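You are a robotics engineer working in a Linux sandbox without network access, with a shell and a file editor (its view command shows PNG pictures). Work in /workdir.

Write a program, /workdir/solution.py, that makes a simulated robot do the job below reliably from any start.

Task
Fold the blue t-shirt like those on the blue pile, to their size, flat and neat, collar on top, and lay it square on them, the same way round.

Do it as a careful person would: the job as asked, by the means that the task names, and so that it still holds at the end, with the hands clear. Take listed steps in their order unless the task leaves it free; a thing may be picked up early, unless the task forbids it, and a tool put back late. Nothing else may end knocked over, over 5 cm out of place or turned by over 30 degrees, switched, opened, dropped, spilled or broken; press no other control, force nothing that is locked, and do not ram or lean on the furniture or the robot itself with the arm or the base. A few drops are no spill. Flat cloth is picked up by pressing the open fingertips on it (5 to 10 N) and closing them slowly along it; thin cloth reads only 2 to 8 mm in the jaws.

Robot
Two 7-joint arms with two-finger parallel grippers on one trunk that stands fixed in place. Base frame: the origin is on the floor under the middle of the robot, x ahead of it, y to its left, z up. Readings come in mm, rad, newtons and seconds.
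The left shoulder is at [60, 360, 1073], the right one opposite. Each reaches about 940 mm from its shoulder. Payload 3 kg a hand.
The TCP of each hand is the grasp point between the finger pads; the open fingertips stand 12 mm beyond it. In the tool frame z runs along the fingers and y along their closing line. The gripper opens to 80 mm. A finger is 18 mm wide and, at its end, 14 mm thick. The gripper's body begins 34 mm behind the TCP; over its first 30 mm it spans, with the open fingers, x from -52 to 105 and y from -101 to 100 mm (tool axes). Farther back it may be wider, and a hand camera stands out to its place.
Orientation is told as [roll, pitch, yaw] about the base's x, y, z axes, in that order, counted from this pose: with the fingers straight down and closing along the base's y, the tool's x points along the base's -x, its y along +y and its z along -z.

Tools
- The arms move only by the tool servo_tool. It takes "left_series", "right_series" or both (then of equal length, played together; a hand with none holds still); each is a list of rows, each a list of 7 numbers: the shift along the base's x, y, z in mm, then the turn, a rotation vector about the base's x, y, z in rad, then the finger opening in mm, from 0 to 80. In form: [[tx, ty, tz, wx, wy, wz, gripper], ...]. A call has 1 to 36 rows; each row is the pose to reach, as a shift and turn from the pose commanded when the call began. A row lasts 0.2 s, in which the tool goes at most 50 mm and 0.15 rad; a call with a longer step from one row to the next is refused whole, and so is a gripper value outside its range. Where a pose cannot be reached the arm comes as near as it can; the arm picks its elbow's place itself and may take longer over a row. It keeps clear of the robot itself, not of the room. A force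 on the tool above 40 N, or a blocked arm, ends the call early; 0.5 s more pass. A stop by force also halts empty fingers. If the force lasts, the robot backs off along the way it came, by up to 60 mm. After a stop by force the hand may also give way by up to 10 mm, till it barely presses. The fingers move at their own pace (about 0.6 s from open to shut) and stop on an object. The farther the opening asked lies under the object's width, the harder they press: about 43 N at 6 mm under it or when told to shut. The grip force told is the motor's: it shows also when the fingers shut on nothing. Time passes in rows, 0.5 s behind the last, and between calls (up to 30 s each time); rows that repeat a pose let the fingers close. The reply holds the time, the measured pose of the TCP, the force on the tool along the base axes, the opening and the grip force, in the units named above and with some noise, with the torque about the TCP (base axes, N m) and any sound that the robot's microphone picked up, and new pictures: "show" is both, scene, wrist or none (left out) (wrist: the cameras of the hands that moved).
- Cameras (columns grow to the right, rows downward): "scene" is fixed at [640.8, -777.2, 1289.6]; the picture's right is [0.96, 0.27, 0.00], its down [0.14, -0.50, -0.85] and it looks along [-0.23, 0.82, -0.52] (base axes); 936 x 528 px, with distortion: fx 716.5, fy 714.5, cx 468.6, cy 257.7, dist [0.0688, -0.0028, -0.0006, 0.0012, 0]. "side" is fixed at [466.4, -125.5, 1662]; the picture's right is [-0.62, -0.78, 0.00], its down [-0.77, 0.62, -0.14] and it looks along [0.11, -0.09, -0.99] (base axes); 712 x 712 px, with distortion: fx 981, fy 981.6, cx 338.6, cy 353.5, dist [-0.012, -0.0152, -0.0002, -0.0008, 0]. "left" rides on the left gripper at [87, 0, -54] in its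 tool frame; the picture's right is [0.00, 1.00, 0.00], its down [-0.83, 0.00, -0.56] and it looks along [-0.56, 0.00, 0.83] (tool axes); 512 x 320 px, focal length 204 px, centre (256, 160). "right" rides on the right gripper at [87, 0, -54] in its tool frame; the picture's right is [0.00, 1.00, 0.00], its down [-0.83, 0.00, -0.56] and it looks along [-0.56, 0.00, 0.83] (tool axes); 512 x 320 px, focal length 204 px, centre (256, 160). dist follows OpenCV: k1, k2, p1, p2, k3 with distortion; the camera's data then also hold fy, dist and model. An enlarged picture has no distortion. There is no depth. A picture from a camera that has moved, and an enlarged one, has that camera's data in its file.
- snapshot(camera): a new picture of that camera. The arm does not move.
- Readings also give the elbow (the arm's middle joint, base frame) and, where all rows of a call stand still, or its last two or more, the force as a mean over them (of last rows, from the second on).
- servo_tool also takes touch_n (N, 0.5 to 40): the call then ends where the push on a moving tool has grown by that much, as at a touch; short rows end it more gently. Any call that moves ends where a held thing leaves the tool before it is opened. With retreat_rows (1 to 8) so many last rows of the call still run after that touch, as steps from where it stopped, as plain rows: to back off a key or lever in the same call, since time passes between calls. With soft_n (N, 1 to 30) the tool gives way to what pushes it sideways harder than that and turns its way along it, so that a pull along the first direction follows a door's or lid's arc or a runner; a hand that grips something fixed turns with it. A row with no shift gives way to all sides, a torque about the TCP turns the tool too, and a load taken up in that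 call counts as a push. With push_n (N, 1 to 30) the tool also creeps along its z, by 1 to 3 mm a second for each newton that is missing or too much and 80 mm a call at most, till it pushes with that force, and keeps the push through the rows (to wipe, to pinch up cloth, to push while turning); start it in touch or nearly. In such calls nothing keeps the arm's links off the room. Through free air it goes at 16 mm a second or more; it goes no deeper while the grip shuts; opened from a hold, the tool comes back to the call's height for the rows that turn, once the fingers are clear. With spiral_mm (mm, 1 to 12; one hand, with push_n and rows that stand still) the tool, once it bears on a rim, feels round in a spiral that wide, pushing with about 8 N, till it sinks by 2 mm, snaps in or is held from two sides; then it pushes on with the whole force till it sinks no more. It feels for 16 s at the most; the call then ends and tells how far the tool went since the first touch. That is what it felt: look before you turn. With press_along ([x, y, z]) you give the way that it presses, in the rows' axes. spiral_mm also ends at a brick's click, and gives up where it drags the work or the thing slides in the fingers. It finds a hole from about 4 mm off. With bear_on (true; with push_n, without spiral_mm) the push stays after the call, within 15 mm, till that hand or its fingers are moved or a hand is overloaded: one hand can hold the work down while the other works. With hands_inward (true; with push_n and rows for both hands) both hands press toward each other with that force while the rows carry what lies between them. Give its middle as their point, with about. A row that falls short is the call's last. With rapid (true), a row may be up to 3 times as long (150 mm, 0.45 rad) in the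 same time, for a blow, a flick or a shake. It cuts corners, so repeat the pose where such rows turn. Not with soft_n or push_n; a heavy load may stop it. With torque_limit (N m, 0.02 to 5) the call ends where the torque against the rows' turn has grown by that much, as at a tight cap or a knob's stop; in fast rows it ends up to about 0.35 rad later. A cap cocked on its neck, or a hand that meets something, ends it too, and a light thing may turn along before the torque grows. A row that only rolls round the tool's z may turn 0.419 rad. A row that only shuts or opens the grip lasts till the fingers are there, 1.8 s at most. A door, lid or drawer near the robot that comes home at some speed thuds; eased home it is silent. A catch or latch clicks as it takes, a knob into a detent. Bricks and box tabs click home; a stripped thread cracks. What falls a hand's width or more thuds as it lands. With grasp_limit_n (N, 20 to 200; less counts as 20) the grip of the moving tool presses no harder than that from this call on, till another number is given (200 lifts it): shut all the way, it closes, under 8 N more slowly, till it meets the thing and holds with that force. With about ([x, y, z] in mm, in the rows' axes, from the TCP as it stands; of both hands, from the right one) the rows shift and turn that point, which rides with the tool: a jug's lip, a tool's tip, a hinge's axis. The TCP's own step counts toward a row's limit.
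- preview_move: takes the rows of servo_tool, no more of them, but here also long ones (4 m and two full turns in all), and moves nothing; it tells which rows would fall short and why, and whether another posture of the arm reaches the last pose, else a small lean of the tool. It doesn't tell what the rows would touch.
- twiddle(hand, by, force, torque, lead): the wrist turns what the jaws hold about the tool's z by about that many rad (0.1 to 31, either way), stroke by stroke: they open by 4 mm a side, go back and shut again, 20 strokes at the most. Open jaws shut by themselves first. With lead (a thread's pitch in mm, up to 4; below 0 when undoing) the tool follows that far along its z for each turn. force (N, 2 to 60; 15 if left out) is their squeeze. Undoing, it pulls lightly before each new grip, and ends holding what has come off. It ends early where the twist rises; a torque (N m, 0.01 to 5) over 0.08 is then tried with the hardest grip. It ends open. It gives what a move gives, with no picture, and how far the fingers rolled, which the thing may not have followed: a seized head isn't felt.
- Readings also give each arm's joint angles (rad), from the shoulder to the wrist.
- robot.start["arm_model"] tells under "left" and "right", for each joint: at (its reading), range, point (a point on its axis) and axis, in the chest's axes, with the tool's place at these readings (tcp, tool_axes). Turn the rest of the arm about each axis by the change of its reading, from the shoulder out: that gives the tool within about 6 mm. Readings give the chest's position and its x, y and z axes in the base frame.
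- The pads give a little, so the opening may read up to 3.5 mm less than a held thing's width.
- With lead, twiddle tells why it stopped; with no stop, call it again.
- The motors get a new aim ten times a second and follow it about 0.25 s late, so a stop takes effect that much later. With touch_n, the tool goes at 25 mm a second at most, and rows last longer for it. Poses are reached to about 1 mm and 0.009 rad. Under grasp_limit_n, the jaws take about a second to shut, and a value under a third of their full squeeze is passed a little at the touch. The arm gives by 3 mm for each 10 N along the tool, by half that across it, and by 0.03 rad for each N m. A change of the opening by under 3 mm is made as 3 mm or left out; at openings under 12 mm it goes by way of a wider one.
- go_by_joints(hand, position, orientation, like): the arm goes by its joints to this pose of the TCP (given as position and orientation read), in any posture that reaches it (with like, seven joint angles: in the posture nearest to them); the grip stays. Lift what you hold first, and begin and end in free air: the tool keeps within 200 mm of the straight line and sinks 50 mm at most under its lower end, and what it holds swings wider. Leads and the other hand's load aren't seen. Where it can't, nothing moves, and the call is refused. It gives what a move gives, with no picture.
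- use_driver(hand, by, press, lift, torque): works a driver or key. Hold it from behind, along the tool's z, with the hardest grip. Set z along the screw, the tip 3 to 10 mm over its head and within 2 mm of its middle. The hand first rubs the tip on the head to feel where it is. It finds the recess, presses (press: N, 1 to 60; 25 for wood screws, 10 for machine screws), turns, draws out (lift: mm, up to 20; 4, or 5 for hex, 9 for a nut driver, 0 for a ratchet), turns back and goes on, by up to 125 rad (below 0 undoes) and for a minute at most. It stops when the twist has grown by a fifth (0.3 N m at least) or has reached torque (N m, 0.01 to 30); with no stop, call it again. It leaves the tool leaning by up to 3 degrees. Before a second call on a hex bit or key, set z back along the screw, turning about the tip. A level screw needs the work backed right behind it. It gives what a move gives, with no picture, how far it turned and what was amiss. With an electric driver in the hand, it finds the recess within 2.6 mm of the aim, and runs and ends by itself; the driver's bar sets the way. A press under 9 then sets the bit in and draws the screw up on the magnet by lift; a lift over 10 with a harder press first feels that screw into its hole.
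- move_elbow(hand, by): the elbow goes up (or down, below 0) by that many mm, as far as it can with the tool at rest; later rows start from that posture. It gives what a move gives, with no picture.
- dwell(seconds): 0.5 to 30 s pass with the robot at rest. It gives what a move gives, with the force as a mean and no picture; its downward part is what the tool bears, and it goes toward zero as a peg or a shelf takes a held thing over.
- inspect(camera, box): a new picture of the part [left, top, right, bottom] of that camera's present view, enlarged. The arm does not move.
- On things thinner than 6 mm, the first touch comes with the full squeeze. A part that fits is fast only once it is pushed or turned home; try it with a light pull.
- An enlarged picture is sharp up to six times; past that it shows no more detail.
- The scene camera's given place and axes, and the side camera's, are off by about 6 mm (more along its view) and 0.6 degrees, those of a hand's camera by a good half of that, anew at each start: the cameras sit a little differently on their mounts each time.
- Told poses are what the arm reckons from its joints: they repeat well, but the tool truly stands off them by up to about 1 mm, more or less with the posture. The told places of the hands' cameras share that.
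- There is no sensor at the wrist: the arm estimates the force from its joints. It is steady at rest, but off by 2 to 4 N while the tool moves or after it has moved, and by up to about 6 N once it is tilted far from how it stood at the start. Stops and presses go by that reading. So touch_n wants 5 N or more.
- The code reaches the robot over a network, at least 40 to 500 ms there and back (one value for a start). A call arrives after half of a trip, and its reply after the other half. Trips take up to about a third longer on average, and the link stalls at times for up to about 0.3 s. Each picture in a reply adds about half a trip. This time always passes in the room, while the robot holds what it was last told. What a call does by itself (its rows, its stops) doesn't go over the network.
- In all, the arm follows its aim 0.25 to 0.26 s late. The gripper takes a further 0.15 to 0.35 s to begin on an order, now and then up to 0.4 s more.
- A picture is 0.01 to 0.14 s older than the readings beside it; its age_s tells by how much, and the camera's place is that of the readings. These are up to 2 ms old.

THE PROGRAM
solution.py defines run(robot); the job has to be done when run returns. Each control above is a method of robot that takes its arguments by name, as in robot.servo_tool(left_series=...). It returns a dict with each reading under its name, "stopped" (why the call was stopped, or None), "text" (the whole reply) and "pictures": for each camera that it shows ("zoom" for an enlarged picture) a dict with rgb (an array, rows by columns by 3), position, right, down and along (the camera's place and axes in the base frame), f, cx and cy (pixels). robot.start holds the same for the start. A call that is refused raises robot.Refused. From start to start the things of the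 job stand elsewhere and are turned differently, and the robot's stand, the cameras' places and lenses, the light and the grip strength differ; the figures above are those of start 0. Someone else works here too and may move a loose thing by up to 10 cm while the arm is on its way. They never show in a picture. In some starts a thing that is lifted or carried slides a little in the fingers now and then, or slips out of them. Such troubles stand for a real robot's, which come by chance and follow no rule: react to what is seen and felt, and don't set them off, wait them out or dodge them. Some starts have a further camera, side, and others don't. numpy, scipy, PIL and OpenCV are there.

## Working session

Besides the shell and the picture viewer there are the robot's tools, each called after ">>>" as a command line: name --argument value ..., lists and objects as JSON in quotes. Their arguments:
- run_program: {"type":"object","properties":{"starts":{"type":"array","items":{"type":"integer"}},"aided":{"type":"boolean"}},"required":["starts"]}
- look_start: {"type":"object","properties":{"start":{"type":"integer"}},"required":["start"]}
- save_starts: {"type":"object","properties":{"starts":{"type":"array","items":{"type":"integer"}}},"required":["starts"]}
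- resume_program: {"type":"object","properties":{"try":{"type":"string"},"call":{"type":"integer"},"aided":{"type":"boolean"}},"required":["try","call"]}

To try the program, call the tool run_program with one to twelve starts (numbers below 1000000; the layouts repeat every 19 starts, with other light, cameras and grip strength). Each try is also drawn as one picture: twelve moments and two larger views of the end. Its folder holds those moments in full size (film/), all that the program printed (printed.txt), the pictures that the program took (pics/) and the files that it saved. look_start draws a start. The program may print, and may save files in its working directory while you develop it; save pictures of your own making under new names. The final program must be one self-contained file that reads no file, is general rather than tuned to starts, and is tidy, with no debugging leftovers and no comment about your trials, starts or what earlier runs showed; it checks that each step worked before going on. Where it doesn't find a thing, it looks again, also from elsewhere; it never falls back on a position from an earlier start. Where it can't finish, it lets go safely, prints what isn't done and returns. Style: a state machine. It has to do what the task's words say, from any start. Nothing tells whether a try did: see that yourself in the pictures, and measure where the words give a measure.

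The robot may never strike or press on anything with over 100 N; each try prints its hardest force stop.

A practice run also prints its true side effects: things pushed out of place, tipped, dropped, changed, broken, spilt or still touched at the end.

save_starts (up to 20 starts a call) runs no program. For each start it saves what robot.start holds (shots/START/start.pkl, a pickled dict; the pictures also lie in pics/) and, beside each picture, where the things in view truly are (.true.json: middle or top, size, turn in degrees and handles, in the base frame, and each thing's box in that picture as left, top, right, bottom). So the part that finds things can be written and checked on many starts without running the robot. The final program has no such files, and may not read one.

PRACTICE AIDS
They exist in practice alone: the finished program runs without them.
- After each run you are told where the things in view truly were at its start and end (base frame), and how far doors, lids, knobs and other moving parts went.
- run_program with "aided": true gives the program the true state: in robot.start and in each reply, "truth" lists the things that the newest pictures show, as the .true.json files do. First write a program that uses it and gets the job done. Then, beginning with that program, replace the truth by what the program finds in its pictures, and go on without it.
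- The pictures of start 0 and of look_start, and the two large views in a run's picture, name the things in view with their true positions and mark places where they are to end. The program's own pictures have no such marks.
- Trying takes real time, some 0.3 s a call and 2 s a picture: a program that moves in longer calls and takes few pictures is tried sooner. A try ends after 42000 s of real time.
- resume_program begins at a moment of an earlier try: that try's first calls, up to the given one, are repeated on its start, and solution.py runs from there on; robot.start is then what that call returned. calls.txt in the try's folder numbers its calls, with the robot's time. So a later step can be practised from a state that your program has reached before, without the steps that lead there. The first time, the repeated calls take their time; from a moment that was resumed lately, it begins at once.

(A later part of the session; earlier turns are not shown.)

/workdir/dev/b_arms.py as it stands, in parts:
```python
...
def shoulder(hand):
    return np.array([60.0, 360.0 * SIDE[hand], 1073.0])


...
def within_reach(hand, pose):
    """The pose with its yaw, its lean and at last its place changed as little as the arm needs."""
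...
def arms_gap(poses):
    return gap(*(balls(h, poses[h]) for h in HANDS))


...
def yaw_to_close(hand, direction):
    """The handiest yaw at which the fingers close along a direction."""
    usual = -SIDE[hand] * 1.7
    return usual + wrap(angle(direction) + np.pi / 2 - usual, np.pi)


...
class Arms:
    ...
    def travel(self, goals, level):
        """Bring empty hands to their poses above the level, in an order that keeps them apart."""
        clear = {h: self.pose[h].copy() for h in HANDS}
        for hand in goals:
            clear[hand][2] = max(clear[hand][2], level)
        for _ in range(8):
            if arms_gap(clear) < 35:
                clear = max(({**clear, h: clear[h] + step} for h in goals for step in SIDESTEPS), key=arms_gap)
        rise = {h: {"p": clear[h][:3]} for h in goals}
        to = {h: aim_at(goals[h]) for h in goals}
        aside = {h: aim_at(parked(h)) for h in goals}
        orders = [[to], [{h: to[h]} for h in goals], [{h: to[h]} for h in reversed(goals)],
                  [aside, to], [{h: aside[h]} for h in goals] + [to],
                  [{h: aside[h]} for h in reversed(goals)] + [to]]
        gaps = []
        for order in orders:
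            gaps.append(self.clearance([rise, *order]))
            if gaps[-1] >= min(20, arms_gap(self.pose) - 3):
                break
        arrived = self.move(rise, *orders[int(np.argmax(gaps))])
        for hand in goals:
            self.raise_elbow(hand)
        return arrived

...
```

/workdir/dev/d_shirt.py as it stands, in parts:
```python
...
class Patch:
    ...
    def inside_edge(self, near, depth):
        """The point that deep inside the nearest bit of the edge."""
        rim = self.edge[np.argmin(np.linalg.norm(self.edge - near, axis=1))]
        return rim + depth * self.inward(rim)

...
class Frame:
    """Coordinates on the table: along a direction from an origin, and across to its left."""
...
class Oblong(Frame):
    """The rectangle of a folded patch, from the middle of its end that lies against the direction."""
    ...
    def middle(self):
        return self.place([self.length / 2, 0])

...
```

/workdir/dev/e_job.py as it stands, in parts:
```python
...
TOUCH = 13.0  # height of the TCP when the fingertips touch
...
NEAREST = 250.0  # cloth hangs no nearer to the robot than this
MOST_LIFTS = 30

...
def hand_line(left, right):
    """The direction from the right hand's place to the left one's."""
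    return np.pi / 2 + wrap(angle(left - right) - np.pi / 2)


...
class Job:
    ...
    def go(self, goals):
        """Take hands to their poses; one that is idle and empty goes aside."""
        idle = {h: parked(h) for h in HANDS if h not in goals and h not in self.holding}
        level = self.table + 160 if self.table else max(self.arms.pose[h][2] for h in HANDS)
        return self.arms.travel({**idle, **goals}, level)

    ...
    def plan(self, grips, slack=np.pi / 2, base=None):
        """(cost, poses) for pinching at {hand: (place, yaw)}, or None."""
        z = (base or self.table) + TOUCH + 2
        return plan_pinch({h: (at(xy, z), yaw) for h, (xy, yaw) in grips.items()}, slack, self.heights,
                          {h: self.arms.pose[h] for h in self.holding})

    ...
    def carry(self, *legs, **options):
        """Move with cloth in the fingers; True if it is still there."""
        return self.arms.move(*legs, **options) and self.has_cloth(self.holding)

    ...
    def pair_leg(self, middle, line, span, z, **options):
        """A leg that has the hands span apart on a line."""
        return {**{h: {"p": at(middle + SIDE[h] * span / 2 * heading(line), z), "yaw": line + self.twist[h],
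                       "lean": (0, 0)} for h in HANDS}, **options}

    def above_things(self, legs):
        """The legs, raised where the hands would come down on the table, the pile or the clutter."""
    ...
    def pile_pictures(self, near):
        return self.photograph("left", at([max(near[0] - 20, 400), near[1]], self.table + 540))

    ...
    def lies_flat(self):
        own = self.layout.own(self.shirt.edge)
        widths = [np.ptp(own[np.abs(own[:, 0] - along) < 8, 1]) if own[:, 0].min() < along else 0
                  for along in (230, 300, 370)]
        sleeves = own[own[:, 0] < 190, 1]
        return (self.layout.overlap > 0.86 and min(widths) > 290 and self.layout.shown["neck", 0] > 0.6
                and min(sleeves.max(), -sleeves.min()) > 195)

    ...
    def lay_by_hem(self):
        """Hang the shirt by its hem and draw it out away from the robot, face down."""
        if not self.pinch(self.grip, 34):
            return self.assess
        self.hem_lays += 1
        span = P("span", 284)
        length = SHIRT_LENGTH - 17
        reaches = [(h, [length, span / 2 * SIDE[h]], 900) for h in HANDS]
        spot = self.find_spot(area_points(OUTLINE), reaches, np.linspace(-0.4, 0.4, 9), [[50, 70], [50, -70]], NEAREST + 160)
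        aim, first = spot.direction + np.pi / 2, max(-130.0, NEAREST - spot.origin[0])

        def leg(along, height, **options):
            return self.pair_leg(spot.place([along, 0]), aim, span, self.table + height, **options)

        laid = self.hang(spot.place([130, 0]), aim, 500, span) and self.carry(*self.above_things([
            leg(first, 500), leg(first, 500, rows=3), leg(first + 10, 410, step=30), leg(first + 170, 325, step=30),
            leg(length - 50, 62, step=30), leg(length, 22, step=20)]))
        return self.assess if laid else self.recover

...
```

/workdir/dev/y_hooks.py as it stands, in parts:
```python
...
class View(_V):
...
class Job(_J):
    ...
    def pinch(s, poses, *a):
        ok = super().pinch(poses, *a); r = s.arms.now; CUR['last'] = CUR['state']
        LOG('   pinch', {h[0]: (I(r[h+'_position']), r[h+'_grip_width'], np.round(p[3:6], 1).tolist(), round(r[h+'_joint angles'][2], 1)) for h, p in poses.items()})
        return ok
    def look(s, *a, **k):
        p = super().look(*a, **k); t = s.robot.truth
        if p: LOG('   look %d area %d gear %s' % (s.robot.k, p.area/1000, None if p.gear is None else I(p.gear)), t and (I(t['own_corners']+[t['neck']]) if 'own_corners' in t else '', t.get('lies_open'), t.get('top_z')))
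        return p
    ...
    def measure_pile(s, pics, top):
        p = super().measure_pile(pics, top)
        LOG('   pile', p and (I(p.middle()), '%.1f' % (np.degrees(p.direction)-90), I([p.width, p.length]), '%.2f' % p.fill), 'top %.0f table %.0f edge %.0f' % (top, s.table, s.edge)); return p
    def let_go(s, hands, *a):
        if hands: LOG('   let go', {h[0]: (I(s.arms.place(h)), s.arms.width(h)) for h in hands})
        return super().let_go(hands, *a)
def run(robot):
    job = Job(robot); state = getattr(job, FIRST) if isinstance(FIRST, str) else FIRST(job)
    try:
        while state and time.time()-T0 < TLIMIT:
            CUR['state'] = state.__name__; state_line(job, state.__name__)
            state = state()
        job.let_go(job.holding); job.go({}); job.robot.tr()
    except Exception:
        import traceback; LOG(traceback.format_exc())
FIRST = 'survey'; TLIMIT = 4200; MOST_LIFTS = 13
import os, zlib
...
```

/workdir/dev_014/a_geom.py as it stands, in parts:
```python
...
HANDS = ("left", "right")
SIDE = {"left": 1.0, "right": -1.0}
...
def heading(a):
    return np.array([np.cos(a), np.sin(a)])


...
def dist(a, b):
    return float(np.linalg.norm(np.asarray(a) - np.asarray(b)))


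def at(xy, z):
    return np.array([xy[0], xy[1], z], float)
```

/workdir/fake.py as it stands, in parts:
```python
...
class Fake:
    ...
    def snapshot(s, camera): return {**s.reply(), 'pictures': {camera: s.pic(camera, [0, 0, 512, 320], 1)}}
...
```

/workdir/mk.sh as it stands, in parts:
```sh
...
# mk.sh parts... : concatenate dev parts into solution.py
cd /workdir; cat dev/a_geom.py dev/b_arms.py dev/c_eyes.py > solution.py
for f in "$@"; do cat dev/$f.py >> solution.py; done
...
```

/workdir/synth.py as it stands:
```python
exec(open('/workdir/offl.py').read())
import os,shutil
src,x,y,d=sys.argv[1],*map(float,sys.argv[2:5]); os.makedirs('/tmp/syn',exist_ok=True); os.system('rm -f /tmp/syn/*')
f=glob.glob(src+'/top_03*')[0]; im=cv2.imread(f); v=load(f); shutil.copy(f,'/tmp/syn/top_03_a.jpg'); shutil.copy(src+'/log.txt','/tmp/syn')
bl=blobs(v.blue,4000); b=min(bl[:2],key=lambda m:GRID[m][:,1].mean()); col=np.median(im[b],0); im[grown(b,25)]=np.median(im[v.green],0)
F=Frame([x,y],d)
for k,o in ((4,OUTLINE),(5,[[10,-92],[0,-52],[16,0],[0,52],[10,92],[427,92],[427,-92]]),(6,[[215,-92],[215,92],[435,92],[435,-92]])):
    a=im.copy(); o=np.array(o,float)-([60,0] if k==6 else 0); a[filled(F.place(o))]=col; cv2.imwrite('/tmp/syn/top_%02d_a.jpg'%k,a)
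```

```bash
cd /workdir && python3 - <<'E'
s=open('dev/b_arms.py').read()
s=s.replace('if arms_gap(clear) < 35:','if arms_gap(clear) < 70:')
open('dev/b_arms.py','w').write(s)

s=open('dev/e_job.py').read()
s=s.replace('''        """A leg that has the hands span apart on a line."""
        return {**{h: {"p": at(middle + SIDE[h] * span / 2 * heading(line), z), "yaw": line + self.twist[h],
                       "lean": (0, 0)} for h in HANDS}, **options}
''','''        """A leg that has the hands span apart on a line; close together, their wrists lean apart."""
        return {**{h: {"p": at(middle + SIDE[h] * span / 2 * heading(line), z), "yaw": line + self.twist[h],
                       "lean": -SIDE[h] * heading(line) * CLOSE_LEAN * (span < 200)} for h in HANDS}, **options}

    def close_pair(self, left, right, base):
        """Poses for pinching at two places that lie close together."""
        line = hand_line(left, right)
        return {h: within_reach(h, np.array([*place, base + TOUCH + 2, line - np.pi * (h == "left"),
                                             *(-SIDE[h] * CLOSE_LEAN * heading(line)), 40.0]))
                for h, place in zip(HANDS, (left, right))}
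''')
s=s.replace('MOST_LIFTS = 30','CLOSE_LEAN = 0.3\nMOST_LIFTS = 30')
s=s.replace('''            leg(first, 500), leg(first, 500, rows=3), leg(first + 10, 410, step=30), leg(first + 170, 325, step=30),
            leg(length - 50, 62, step=30), leg(length, 22, step=20)]))
''','''            leg(first, 500), leg(first, 500, rows=3), leg(first + 10, 415, step=30), leg(35, 380, step=30),
            leg(length - 50, 66, step=30), leg(length, 22, step=20)]))
''').replace('max(-130.0, NEAREST - spot.origin[0])','max(-45.0, NEAREST - spot.origin[0])')
s=s.replace('min(sleeves.max(), -sleeves.min()) > 195','min(sleeves.max(), -sleeves.min()) > 180')
open('dev/e_job.py','w').write(s)

open('dev/f_fold.py','w').write('''
    def fold_over(self, places, half, slant):
        """Pinch the first of these places that a hand can get at, and fold it over the line at half."""
        across = heading(self.axis.direction + np.pi / 2)
        for place in places:
            plans = [self.plan({h: (place, yaw_to_close(h, across))}, 0.8) for h in HANDS]
            if any(plans):
                break
        else:
            return False
        poses = min(filter(None, plans), key=lambda plan: plan[0])[1]
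        if not self.pinch(poses, 32):
            return False
        hand, = poses
        source = self.axis.own(place)
        target = self.axis.place([source[0] - slant, 2 * half - source[1]])
        rise = min(0.75 * abs(source[1] - half), 70)
        legs = [{hand: {"p": at(place + (target - place) * (1 - np.cos(t)) / 2,
                                self.table + TOUCH + 12 * t / np.pi + rise * np.sin(t))}, "step": 25}
                for t in np.linspace(0, np.pi, 9)[1:]]
        folded = self.carry(*legs)
        self.let_go([hand], 24)
        return folded

    def fold_sides(self):
        """Fold the hem's corners in."""
        layout = self.layout
        own = layout.own(self.shirt.edge)
        hem = own[(own[:, 0] > 330) & (own[:, 0] < 390), 1]
        self.axis = Frame(layout.origin, layout.direction + (hem.max() + hem.min()) / 2 / 360)
        for side in (1, -1):
            places = [self.shirt.inside_edge(self.axis.place([along, 160 * side]), 14)
                      for along in P("along", 400) - np.arange(0, 80, 15)]
            if not self.fold_over(places, side * (self.pile.width + 8) / 2, P("cone", 20)):
                return self.assess
        return self.fold_sleeves

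    def fold_sleeves(self):
        """Fold each side over by its sleeve."""
        if not self.look():
            return self.assess
        own = self.axis.own(self.shirt.edge)
        sleeves = own[(own[:, 0] > 85) & (own[:, 0] < 150)]
        for side in (1, -1):
            tip = sleeves[np.argmax(side * sleeves[:, 1] - 0.3 * np.abs(sleeves[:, 0] - 115))]
            places = [self.shirt.inside_edge(self.axis.place(tip), depth) for depth in (15, 25, 35)]
            if not self.fold_over(places, side * (self.pile.width + 8) / 2, P("slant", 0)):
                return self.assess
        return self.fold_in_half

    def end_places(self, oblong, inset, depth):
        """Two places at the near end of a folded shirt, inside its sides and that deep inside its edge."""
        own, half = oblong.own(self.shirt.edge), oblong.width / 2 - inset
        return [oblong.place([own[np.abs(own[:, 1] - across) < 5, 0].min() + depth, across])
                for across in (half, -half)]

    def fold_in_half(self):
        """Draw the strip toward the robot and lay its collar end over its hem."""
        if not self.look(above=8):
            return self.assess
        strip = Oblong(self.shirt, self.axis.direction)
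        places = self.end_places(strip, 18, 14)
        if not self.pinch(self.close_pair(*places, self.table), 32):
            return self.assess
        own = strip.own(self.shirt.edge)
        held, span = strip.own(places)[:, 0].mean(), dist(*places)
        collar = own[:, 0].min()
        crease = collar + self.pile.length + 8
        upper = crease - held

        def leg(along, height, **options):
            return self.pair_leg(strip.place([along, 0]), strip.direction + np.pi / 2, span + 2, self.table + height,
                                 step=25, **options)

        back = 0
        while back < 170 and max(dist(leg(crease + upper - back, 0)[h]["p"][:2], shoulder(h)[:2]) for h in HANDS) > 820:
            back += 10
        crease -= back
        legs = [leg(held - back + 8, 55)]
        legs += [leg(crease - upper * 0.9 * np.cos(t), 25 + 0.8 * upper * np.sin(t)) for t in np.linspace(0.6, 2.6, 6)]
        if not self.carry(*self.above_things([*legs, leg(crease + upper - 15, 38)])):
            return self.recover
        self.let_go(HANDS, 24)
        self.axis = strip
        return self.put_on_pile

    def put_on_pile(self):
        """Take the packet by the corners of its fold and draw it out on the pile."""
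        self.pile = self.measure_pile(self.pile_pictures(self.pile.middle()), self.pile_top) or self.pile
        if not self.look(above=15):
            return self.assess
        packet = Oblong(self.shirt, self.axis.direction)
        places = self.end_places(packet, 22, P("deep", 22))
        if not self.pinch(self.close_pair(*places, self.table), P("wide", 60)):
            return self.assess
        span = dist(*places) + 4
        length = packet.length - 18
        target = Frame(self.pile.place([(self.pile.length - packet.length) / 2 + 18, 0]), self.pile.direction)

        def leg(frame, along, z, **options):
            return self.pair_leg(frame.place([along, 0]), frame.direction + np.pi / 2, span, z, **options)

        top = self.pile_top + length + 45
        far = length + 15
        while far > 120 and max(dist(leg(target, far, 0)[h]["p"][:2], shoulder(h)[:2]) for h in HANDS) > 905:
            far -= 5
        if not self.carry(leg(packet, 40, self.table + 90, step=25), leg(packet, 130, self.table + 200, step=30), leg(packet, 150, top, step=30),
                          leg(target, far, top, step=35), leg(target, far, top, rows=4),
                          leg(target, far - 5, self.pile_top + length + 10, step=20),
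                          leg(target, far - 45, self.pile_top + length - 20, step=25),
                          leg(target, 25, self.pile_top + 55, step=25), leg(target, 0, self.pile_top + 26, step=15)):
            return self.recover
        self.let_go(HANDS, 44)
        return self.check

    def check(self):
        View(self.pile_pictures(self.pile.middle()), self.pile_top + 12)
        return None


def run(robot):
    job = Job(robot)
    state = job.survey
    while state:
        state = state()
    job.let_go(job.holding)
    job.go({})
''')
s=open('dev/y_hooks.py').read()
s=s[:s.index("FIRST = 'survey'")]+'''FIRST = 'survey'; TLIMIT = 4200; MOST_LIFTS = 13; TRIAL = {}; COUNT = {}; STOP = False
def P(name, default):
    v = TRIAL.get(name)
    if v is None: return default
    COUNT[name] = COUNT.get(name, -1) + 1
    v = v[(CUR['job'].robot.seed if isinstance(v, list) else COUNT[name]) % len(v)]; LOG('   P', name, v); return v
def shot(name):
    job = CUR['job']; cv2.imwrite('shot_%s.jpg' % name, job.robot.snapshot(camera='scene')['pictures']['scene']['rgb'][..., ::-1])
'''
s=s.replace('''            state = state()
''','''            state = state()
            if STOP and state and state.__name__ in ('assess', 'recover') and CUR['state'].startswith(('fold', 'put')):
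                job.let_go(job.holding); job.look(); break
''')
open('dev/y_hooks.py','w').write(s)
open('dev/z_exp.py','w').write('''STOP = True
TRIAL = {'along': (400, 370), 'cone': (20, 15)}
_L = Job.lies_flat; Job.lies_flat = lambda s: s.hem_lays > 0 and _L(s)
_H = Job.hang
def hang(s, *a):
    r = _H(s, *a); s.robot.dwell(seconds=1); shot('hang'); return r
Job.hang = hang
''')
E
./mk.sh d_shirt e_job f_fold x_dev y_hooks && python3 synth.py runs/014_start25 362 -51 0 && python3 fake.py /tmp/syn 4 4 4 4 5 6 6 | cut -c1-200 | tail -24; ./mk.sh d_shirt e_job f_fold x_dev y_hooks z_exp
```

```text
   look 3 area 142 gear None None
   hem [[786, 107], [788, -209]] iou 0.99 [362, -52] 0.00 ne+0:1.0 sl+1:1.0 sh+1:1.0 he+1:1.0 sl-1:1.0 sh-1:1.0 he-1:1.0
[3/35 #22] fold_sides
   pinch {'l': ([760, 96, 753], 3.0, [-3.1, -0.0, -0.0], 0)}
   let go {'l': ([740, 3, 765], 3.0)}
   pinch {'r': ([760, -198, 753], 3.0, [3.1, -0.0, -0.0], 0)}
   let go {'r': ([740, -105, 765], 3.0)}
[3/62 #34] fold_sleeves
   look 4 area 142 gear None None
   pinch {'l': ([472, 177, 753], 3.0, [-3.1, -0.0, -0.0], 0)}
   let go {'l': ([473, -79, 765], 3.0)}
   pinch {'l': ([472, -279, 753], 3.0, [-3.9, 0.1, -0.1], 0)}
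   let go {'l': ([471, -25, 765], 3.0)}
[4/93 #50] fold_in_half
   look 5 area 75 gear None None
   pinch {'l': ([381, 21, 753], 3.0, [-1.6, 0.0, -0.3], 0), 'r': ([381, -123, 753], 3.0, [1.6, -0.0, 0.3], 0)}
   let go {'l': ([791, 22, 778], 3.0), 'r': ([791, -124, 778], 3.0)}
[4/116 #61] put_on_pile
   pile ([590, 289], '-61.6', [193, 226], '0.92') top 749 table 740 edge 292
   look 7 area 38 gear None None
   pinch {'l': ([537, 17, 753], 3.0, [-1.6, -0.0, -0.3], 0), 'r': ([537, -118, 753], 3.0, [1.6, 0.0, 0.3], 0)}
   let go {'l': ([479, 307, 775], 3.0), 'r': ([545, 185, 775], 3.0)}
[5/146 #77] check
```

```bash
cd /workdir; wc -l dev/*.py; cat dev/z_exp.py
```

```text
   45 dev/a_geom.py
  262 dev/b_arms.py
  153 dev/base.py
  100 dev/c_eyes.py
  162 dev/d_shirt.py
   16 dev/e1.py
   12 dev/e2.py
   22 dev/e3.py
   27 dev/e4.py
   49 dev/e5.py
   15 dev/e6.py
   13 dev/e7.py
   25 dev/e8.py
  487 dev/e_job.py
  127 dev/f_fold.py
   22 dev/x_dev.py
   57 dev/x_exp.py
   52 dev/y_hooks.py
    7 dev/z_exp.py
 1653 total
STOP = True
TRIAL = {'along': (400, 370), 'cone': (20, 15)}
_L = Job.lies_flat; Job.lies_flat = lambda s: s.hem_lays > 0 and _L(s)
_H = Job.hang
def hang(s, *a):
    r = _H(s, *a); s.robot.dwell(seconds=1); shot('hang'); return r
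Job.hang = hang
```

>>> resume_program --try "016_start44" --call 69 --aided true

```text
start 44: the program ran to its end; ended at 305 s after 39 calls; force stops 0; side effects: none; picture: runs/018_start44/film.png
truly, at the start (base frame, mm): blue t-shirt middle [505.0, 0.0, 762.0], its own corners (two of the hem, then the upper outer ends) [[450.0, -8.0, 743.0], [510.0, 4.0, 742.0], [519.0, -69.0, 741.0], [495.0, 122.0, 741.0]], the middle of its top edge [559.0, 20.0, 742.0], 22% lying open; folded blue t-shirt middle [579.0, 271.0, 771.0], turned -62.0 degrees; yellow cloth middle [555.0, -367.0, 761.0], its own corners [[490.0, -306.0, 741.0], [444.0, -368.0, 761.0], [662.0, -444.0, 743.0], [601.0, -256.0, 743.0]], 24% lying open; folded blue t-shirt middle [585.0, 275.0, 750.0], turned -64.0 degrees; wing strut middle [640.0, 475.0, 792.0], turned -90.0 degrees; blue pilot middle [528.0, 472.0, 758.0], turned -90.0 degrees; wing strut middle [640.0, 513.0, 792.0], turned -90.0 degrees
truly, at the end (base frame, mm): blue t-shirt middle [574.0, -57.0, 745.0], its own corners (two of the hem, then the upper outer ends) [[786.0, 104.0, 748.0], [796.0, -191.0, 755.0], [489.0, -224.0, 741.0], [491.0, 115.0, 741.0]], the middle of its top edge [376.0, -62.0, 745.0], 93% lying open; brass sleeve middle [528.0, 582.0, 762.0], turned -90.0 degrees; brass sleeve middle [528.0, 532.0, 762.0], turned -90.0 degrees; wing thumb nut middle [458.0, 582.0, 746.0], turned -90.0 degrees; red tail fin middle [378.0, 562.0, 768.0], turned -82.0 degrees; wing strut middle [640.0, 589.0, 792.0], turned -90.0 degrees; wooden propeller middle [594.0, 532.0, 768.0], turned -90.0 degrees; wing strut middle [640.0, 551.0, 792.0], turned -90.0 degrees; wing thumb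 nut middle [458.0, 522.0, 746.0], turned -90.0 degrees; black engine middle [353.0, 682.0, 757.0], turned -96.0 degrees; wing strut middle [640.0, 513.0, 792.0], turned -90.0 degrees; red pilot middle [388.0, 472.0, 758.0], turned -90.0 degrees; blue pilot middle [528.0, 472.0, 758.0], turned -90.0 degrees; biplane fuselage middle [518.0, 777.0, 812.0], turned -90.0 degrees; wing strut middle [640.0, 475.0, 792.0], turned -90.0 degrees
```

```bash
cd /workdir; cat runs/018_start44/log.txt; ls runs/018_start44; cat dev/f_fold.py; cat dev/y_hooks.py
```

```text
[809/223 #0] survey
   elbow right [ 0.7 -1.  -0.1  2.6 -0.4  1.1 -2.5]
[821/243 #8] find_pile
   pile None top 779 table 739 edge 290
   pile ([585, 279], '-61.7', [183, 214], '0.94') top 779 table 739 edge 290
   pile None top 779 table 739 edge 290
   pile None top 779 table 739 edge 290
   pile ([587, 283], '-62.7', [191, 209], '0.94') top 779 table 739 edge 290
   pile None top 780 table 739 edge 290
REPORT Not done: the pile of folded shirts was not found.
   truth [[786, 104, 748], [796, -191, 755], [489, -224, 741], [491, 115, 741], [376, -62, 745]] {'centre': [574.0, -57.0, 745.0], 'corners': [[437.0, 129.0, 748.0], [441.0, -251.0, 754.0], [797.0, -193.0, 765.0], [786.0, 104.0, 748.0]], 'top_z': 772.0, 'lies_open': 0.93}
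calls.txt
film
film.png
log.txt
pics
printed.txt
solution.py
top_01_start.jpg
top_02_start.jpg
top_03_start.jpg
top_04_start.jpg
top_05_start.jpg
top_06_start.jpg

    def fold_over(self, places, half, slant):
        """Pinch the first of these places that a hand can get at, and fold it over the line at half."""
        across = heading(self.axis.direction + np.pi / 2)
        for place in places:
            plans = [self.plan({h: (place, yaw_to_close(h, across))}, 0.8) for h in HANDS]
            if any(plans):
                break
        else:
            return False
        poses = min(filter(None, plans), key=lambda plan: plan[0])[1]
        if not self.pinch(poses, 32):
            return False
        hand, = poses
        source = self.axis.own(place)
        target = self.axis.place([source[0] - slant, 2 * half - source[1]])
        rise = min(0.75 * abs(source[1] - half), 70)
        legs = [{hand: {"p": at(place + (target - place) * (1 - np.cos(t)) / 2,
                                self.table + TOUCH + 12 * t / np.pi + rise * np.sin(t))}, "step": 25}
                for t in np.linspace(0, np.pi, 9)[1:]]
        folded = self.carry(*legs)
        self.let_go([hand], 24)
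        return folded

    def fold_sides(self):
        """Fold the hem's corners in."""
        layout = self.layout
        own = layout.own(self.shirt.edge)
        hem = own[(own[:, 0] > 330) & (own[:, 0] < 390), 1]
        self.axis = Frame(layout.origin, layout.direction + (hem.max() + hem.min()) / 2 / 360)
        for side in (1, -1):
            places = [self.shirt.inside_edge(self.axis.place([along, 160 * side]), 14)
                      for along in P("along", 400) - np.arange(0, 80, 15)]
            if not self.fold_over(places, side * (self.pile.width + 8) / 2, P("cone", 20)):
                return self.assess
        return self.fold_sleeves

    def fold_sleeves(self):
        """Fold each side over by its sleeve."""
        if not self.look():
            return self.assess
        own = self.axis.own(self.shirt.edge)
        sleeves = own[(own[:, 0] > 85) & (own[:, 0] < 150)]
        for side in (1, -1):
            tip = sleeves[np.argmax(side * sleeves[:, 1] - 0.3 * np.abs(sleeves[:, 0] - 115))]
            places = [self.shirt.inside_edge(self.axis.place(tip), depth) for depth in (15, 25, 35)]
            if not self.fold_over(places, side * (self.pile.width + 8) / 2, P("slant", 0)):
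                return self.assess
        return self.fold_in_half

    def end_places(self, oblong, inset, depth):
        """Two places at the near end of a folded shirt, inside its sides and that deep inside its edge."""
        own, half = oblong.own(self.shirt.edge), oblong.width / 2 - inset
        return [oblong.place([own[np.abs(own[:, 1] - across) < 5, 0].min() + depth, across])
                for across in (half, -half)]

    def fold_in_half(self):
        """Draw the strip toward the robot and lay its collar end over its hem."""
        if not self.look(above=8):
            return self.assess
        strip = Oblong(self.shirt, self.axis.direction)
        places = self.end_places(strip, 18, 14)
        if not self.pinch(self.close_pair(*places, self.table), 32):
            return self.assess
        own = strip.own(self.shirt.edge)
        held, span = strip.own(places)[:, 0].mean(), dist(*places)
        collar = own[:, 0].min()
        crease = collar + self.pile.length + 8
        upper = crease - held

        def leg(along, height, **options):
            return self.pair_leg(strip.place([along, 0]), strip.direction + np.pi / 2, span + 2, self.table + height,
                                 step=25, **options)

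        back = 0
        while back < 170 and max(dist(leg(crease + upper - back, 0)[h]["p"][:2], shoulder(h)[:2]) for h in HANDS) > 820:
            back += 10
        crease -= back
        legs = [leg(held - back + 8, 55)]
        legs += [leg(crease - upper * 0.9 * np.cos(t), 25 + 0.8 * upper * np.sin(t)) for t in np.linspace(0.6, 2.6, 6)]
        if not self.carry(*self.above_things([*legs, leg(crease + upper - 15, 38)])):
            return self.recover
        self.let_go(HANDS, 24)
        self.axis = strip
        return self.put_on_pile

    def put_on_pile(self):
        """Take the packet by the corners of its fold and draw it out on the pile."""
        self.pile = self.measure_pile(self.pile_pictures(self.pile.middle()), self.pile_top) or self.pile
        if not self.look(above=15):
            return self.assess
        packet = Oblong(self.shirt, self.axis.direction)
        places = self.end_places(packet, 22, P("deep", 22))
        if not self.pinch(self.close_pair(*places, self.table), P("wide", 60)):
            return self.assess
        span = dist(*places) + 4
        length = packet.length - 18
        target = Frame(self.pile.place([(self.pile.length - packet.length) / 2 + 18, 0]), self.pile.direction)

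        def leg(frame, along, z, **options):
            return self.pair_leg(frame.place([along, 0]), frame.direction + np.pi / 2, span, z, **options)

        top = self.pile_top + length + 45
        far = length + 15
        while far > 120 and max(dist(leg(target, far, 0)[h]["p"][:2], shoulder(h)[:2]) for h in HANDS) > 905:
            far -= 5
        if not self.carry(leg(packet, 40, self.table + 90, step=25), leg(packet, 130, self.table + 200, step=30), leg(packet, 150, top, step=30),
                          leg(target, far, top, step=35), leg(target, far, top, rows=4),
                          leg(target, far - 5, self.pile_top + length + 10, step=20),
                          leg(target, far - 45, self.pile_top + length - 20, step=25),
                          leg(target, 25, self.pile_top + 55, step=25), leg(target, 0, self.pile_top + 26, step=15)):
            return self.recover
        self.let_go(HANDS, 44)
        return self.check

    def check(self):
        View(self.pile_pictures(self.pile.middle()), self.pile_top + 12)
        return None


def run(robot):
    job = Job(robot)
    state = job.survey
    while state:
        state = state()
    job.let_go(job.holding)
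    job.go({})
def report(*w): LOG('REPORT', *w)
_J = Job; _V = View; CUR = {}
class View(_V):
    def __init__(s, pictures, z):
        super().__init__(pictures, z)
        if len(pictures) > 2:
            job = CUR['job']; job.robot.k += 1
            cv2.imwrite('top_%02d_%s.jpg' % (job.robot.k, CUR['last']), s.rgb[..., ::-1], [1, 95])
def state_line(job, *a):
    r = job.arms.now
    LOG('[%.0f/%.0f #%d]' % (time.time()-T0, job.robot.t, job.robot.n), *a)
class Job(_J):
    def __init__(s, robot): super().__init__(Spy(robot)); CUR['job'] = s; CUR['last'] = 'start'
    def pinch(s, poses, *a):
        ok = super().pinch(poses, *a); r = s.arms.now; CUR['last'] = CUR['state']
        LOG('   pinch', {h[0]: (I(r[h+'_position']), r[h+'_grip_width'], np.round(p[3:6], 1).tolist(), round(r[h+'_joint angles'][2], 1)) for h, p in poses.items()})
        return ok
    def look(s, *a, **k):
        p = super().look(*a, **k); t = s.robot.truth
        if p: LOG('   look %d area %d gear %s' % (s.robot.k, p.area/1000, None if p.gear is None else I(p.gear)), t and (I(t['own_corners']+[t['neck']]) if 'own_corners' in t else '', t.get('lies_open'), t.get('top_z')))
        return p
    def choose_by_hem(s, hem):
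        n = super().choose_by_hem(hem); L = s.layout
        LOG('   hem', I(hem), 'iou %.2f' % L.overlap, I(L.origin), '%.2f' % wrap(L.direction), ' '.join('%s%+d:%.1f' % (p[0][:2], p[1], v) for p, v in L.shown.items()))
        return n
    def find_spot(s, *a):
        f = super().find_spot(*a); LOG('   spot', I(f.origin), '%.2f' % f.direction); return f
    def measure_pile(s, pics, top):
        p = super().measure_pile(pics, top)
        LOG('   pile', p and (I(p.middle()), '%.1f' % (np.degrees(p.direction)-90), I([p.width, p.length]), '%.2f' % p.fill), 'top %.0f table %.0f edge %.0f' % (top, s.table, s.edge)); return p
    def let_go(s, hands, *a):
        if hands: LOG('   let go', {h[0]: (I(s.arms.place(h)), s.arms.width(h)) for h in hands})
        return super().let_go(hands, *a)
def run(robot):
    job = Job(robot); state = getattr(job, FIRST) if isinstance(FIRST, str) else FIRST(job)
    try:
        while state and time.time()-T0 < TLIMIT:
            CUR['state'] = state.__name__; state_line(job, state.__name__)
            state = state()
            if STOP and state and state.__name__ in ('assess', 'recover') and CUR['state'].startswith(('fold', 'put')):
                job.let_go(job.holding); job.look(); break
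        job.let_go(job.holding); job.go({}); job.robot.tr()
    except Exception:
        import traceback; LOG(traceback.format_exc())
FIRST = 'survey'; TLIMIT = 4200; MOST_LIFTS = 13; TRIAL = {}; COUNT = {}; STOP = False
def P(name, default):
    v = TRIAL.get(name)
    if v is None: return default
    COUNT[name] = COUNT.get(name, -1) + 1
    v = v[(CUR['job'].robot.seed if isinstance(v, list) else COUNT[name]) % len(v)]; LOG('   P', name, v); return v
def shot(name):
    job = CUR['job']; cv2.imwrite('shot_%s.jpg' % name, job.robot.snapshot(camera='scene')['pictures']['scene']['rgb'][..., ::-1])
```

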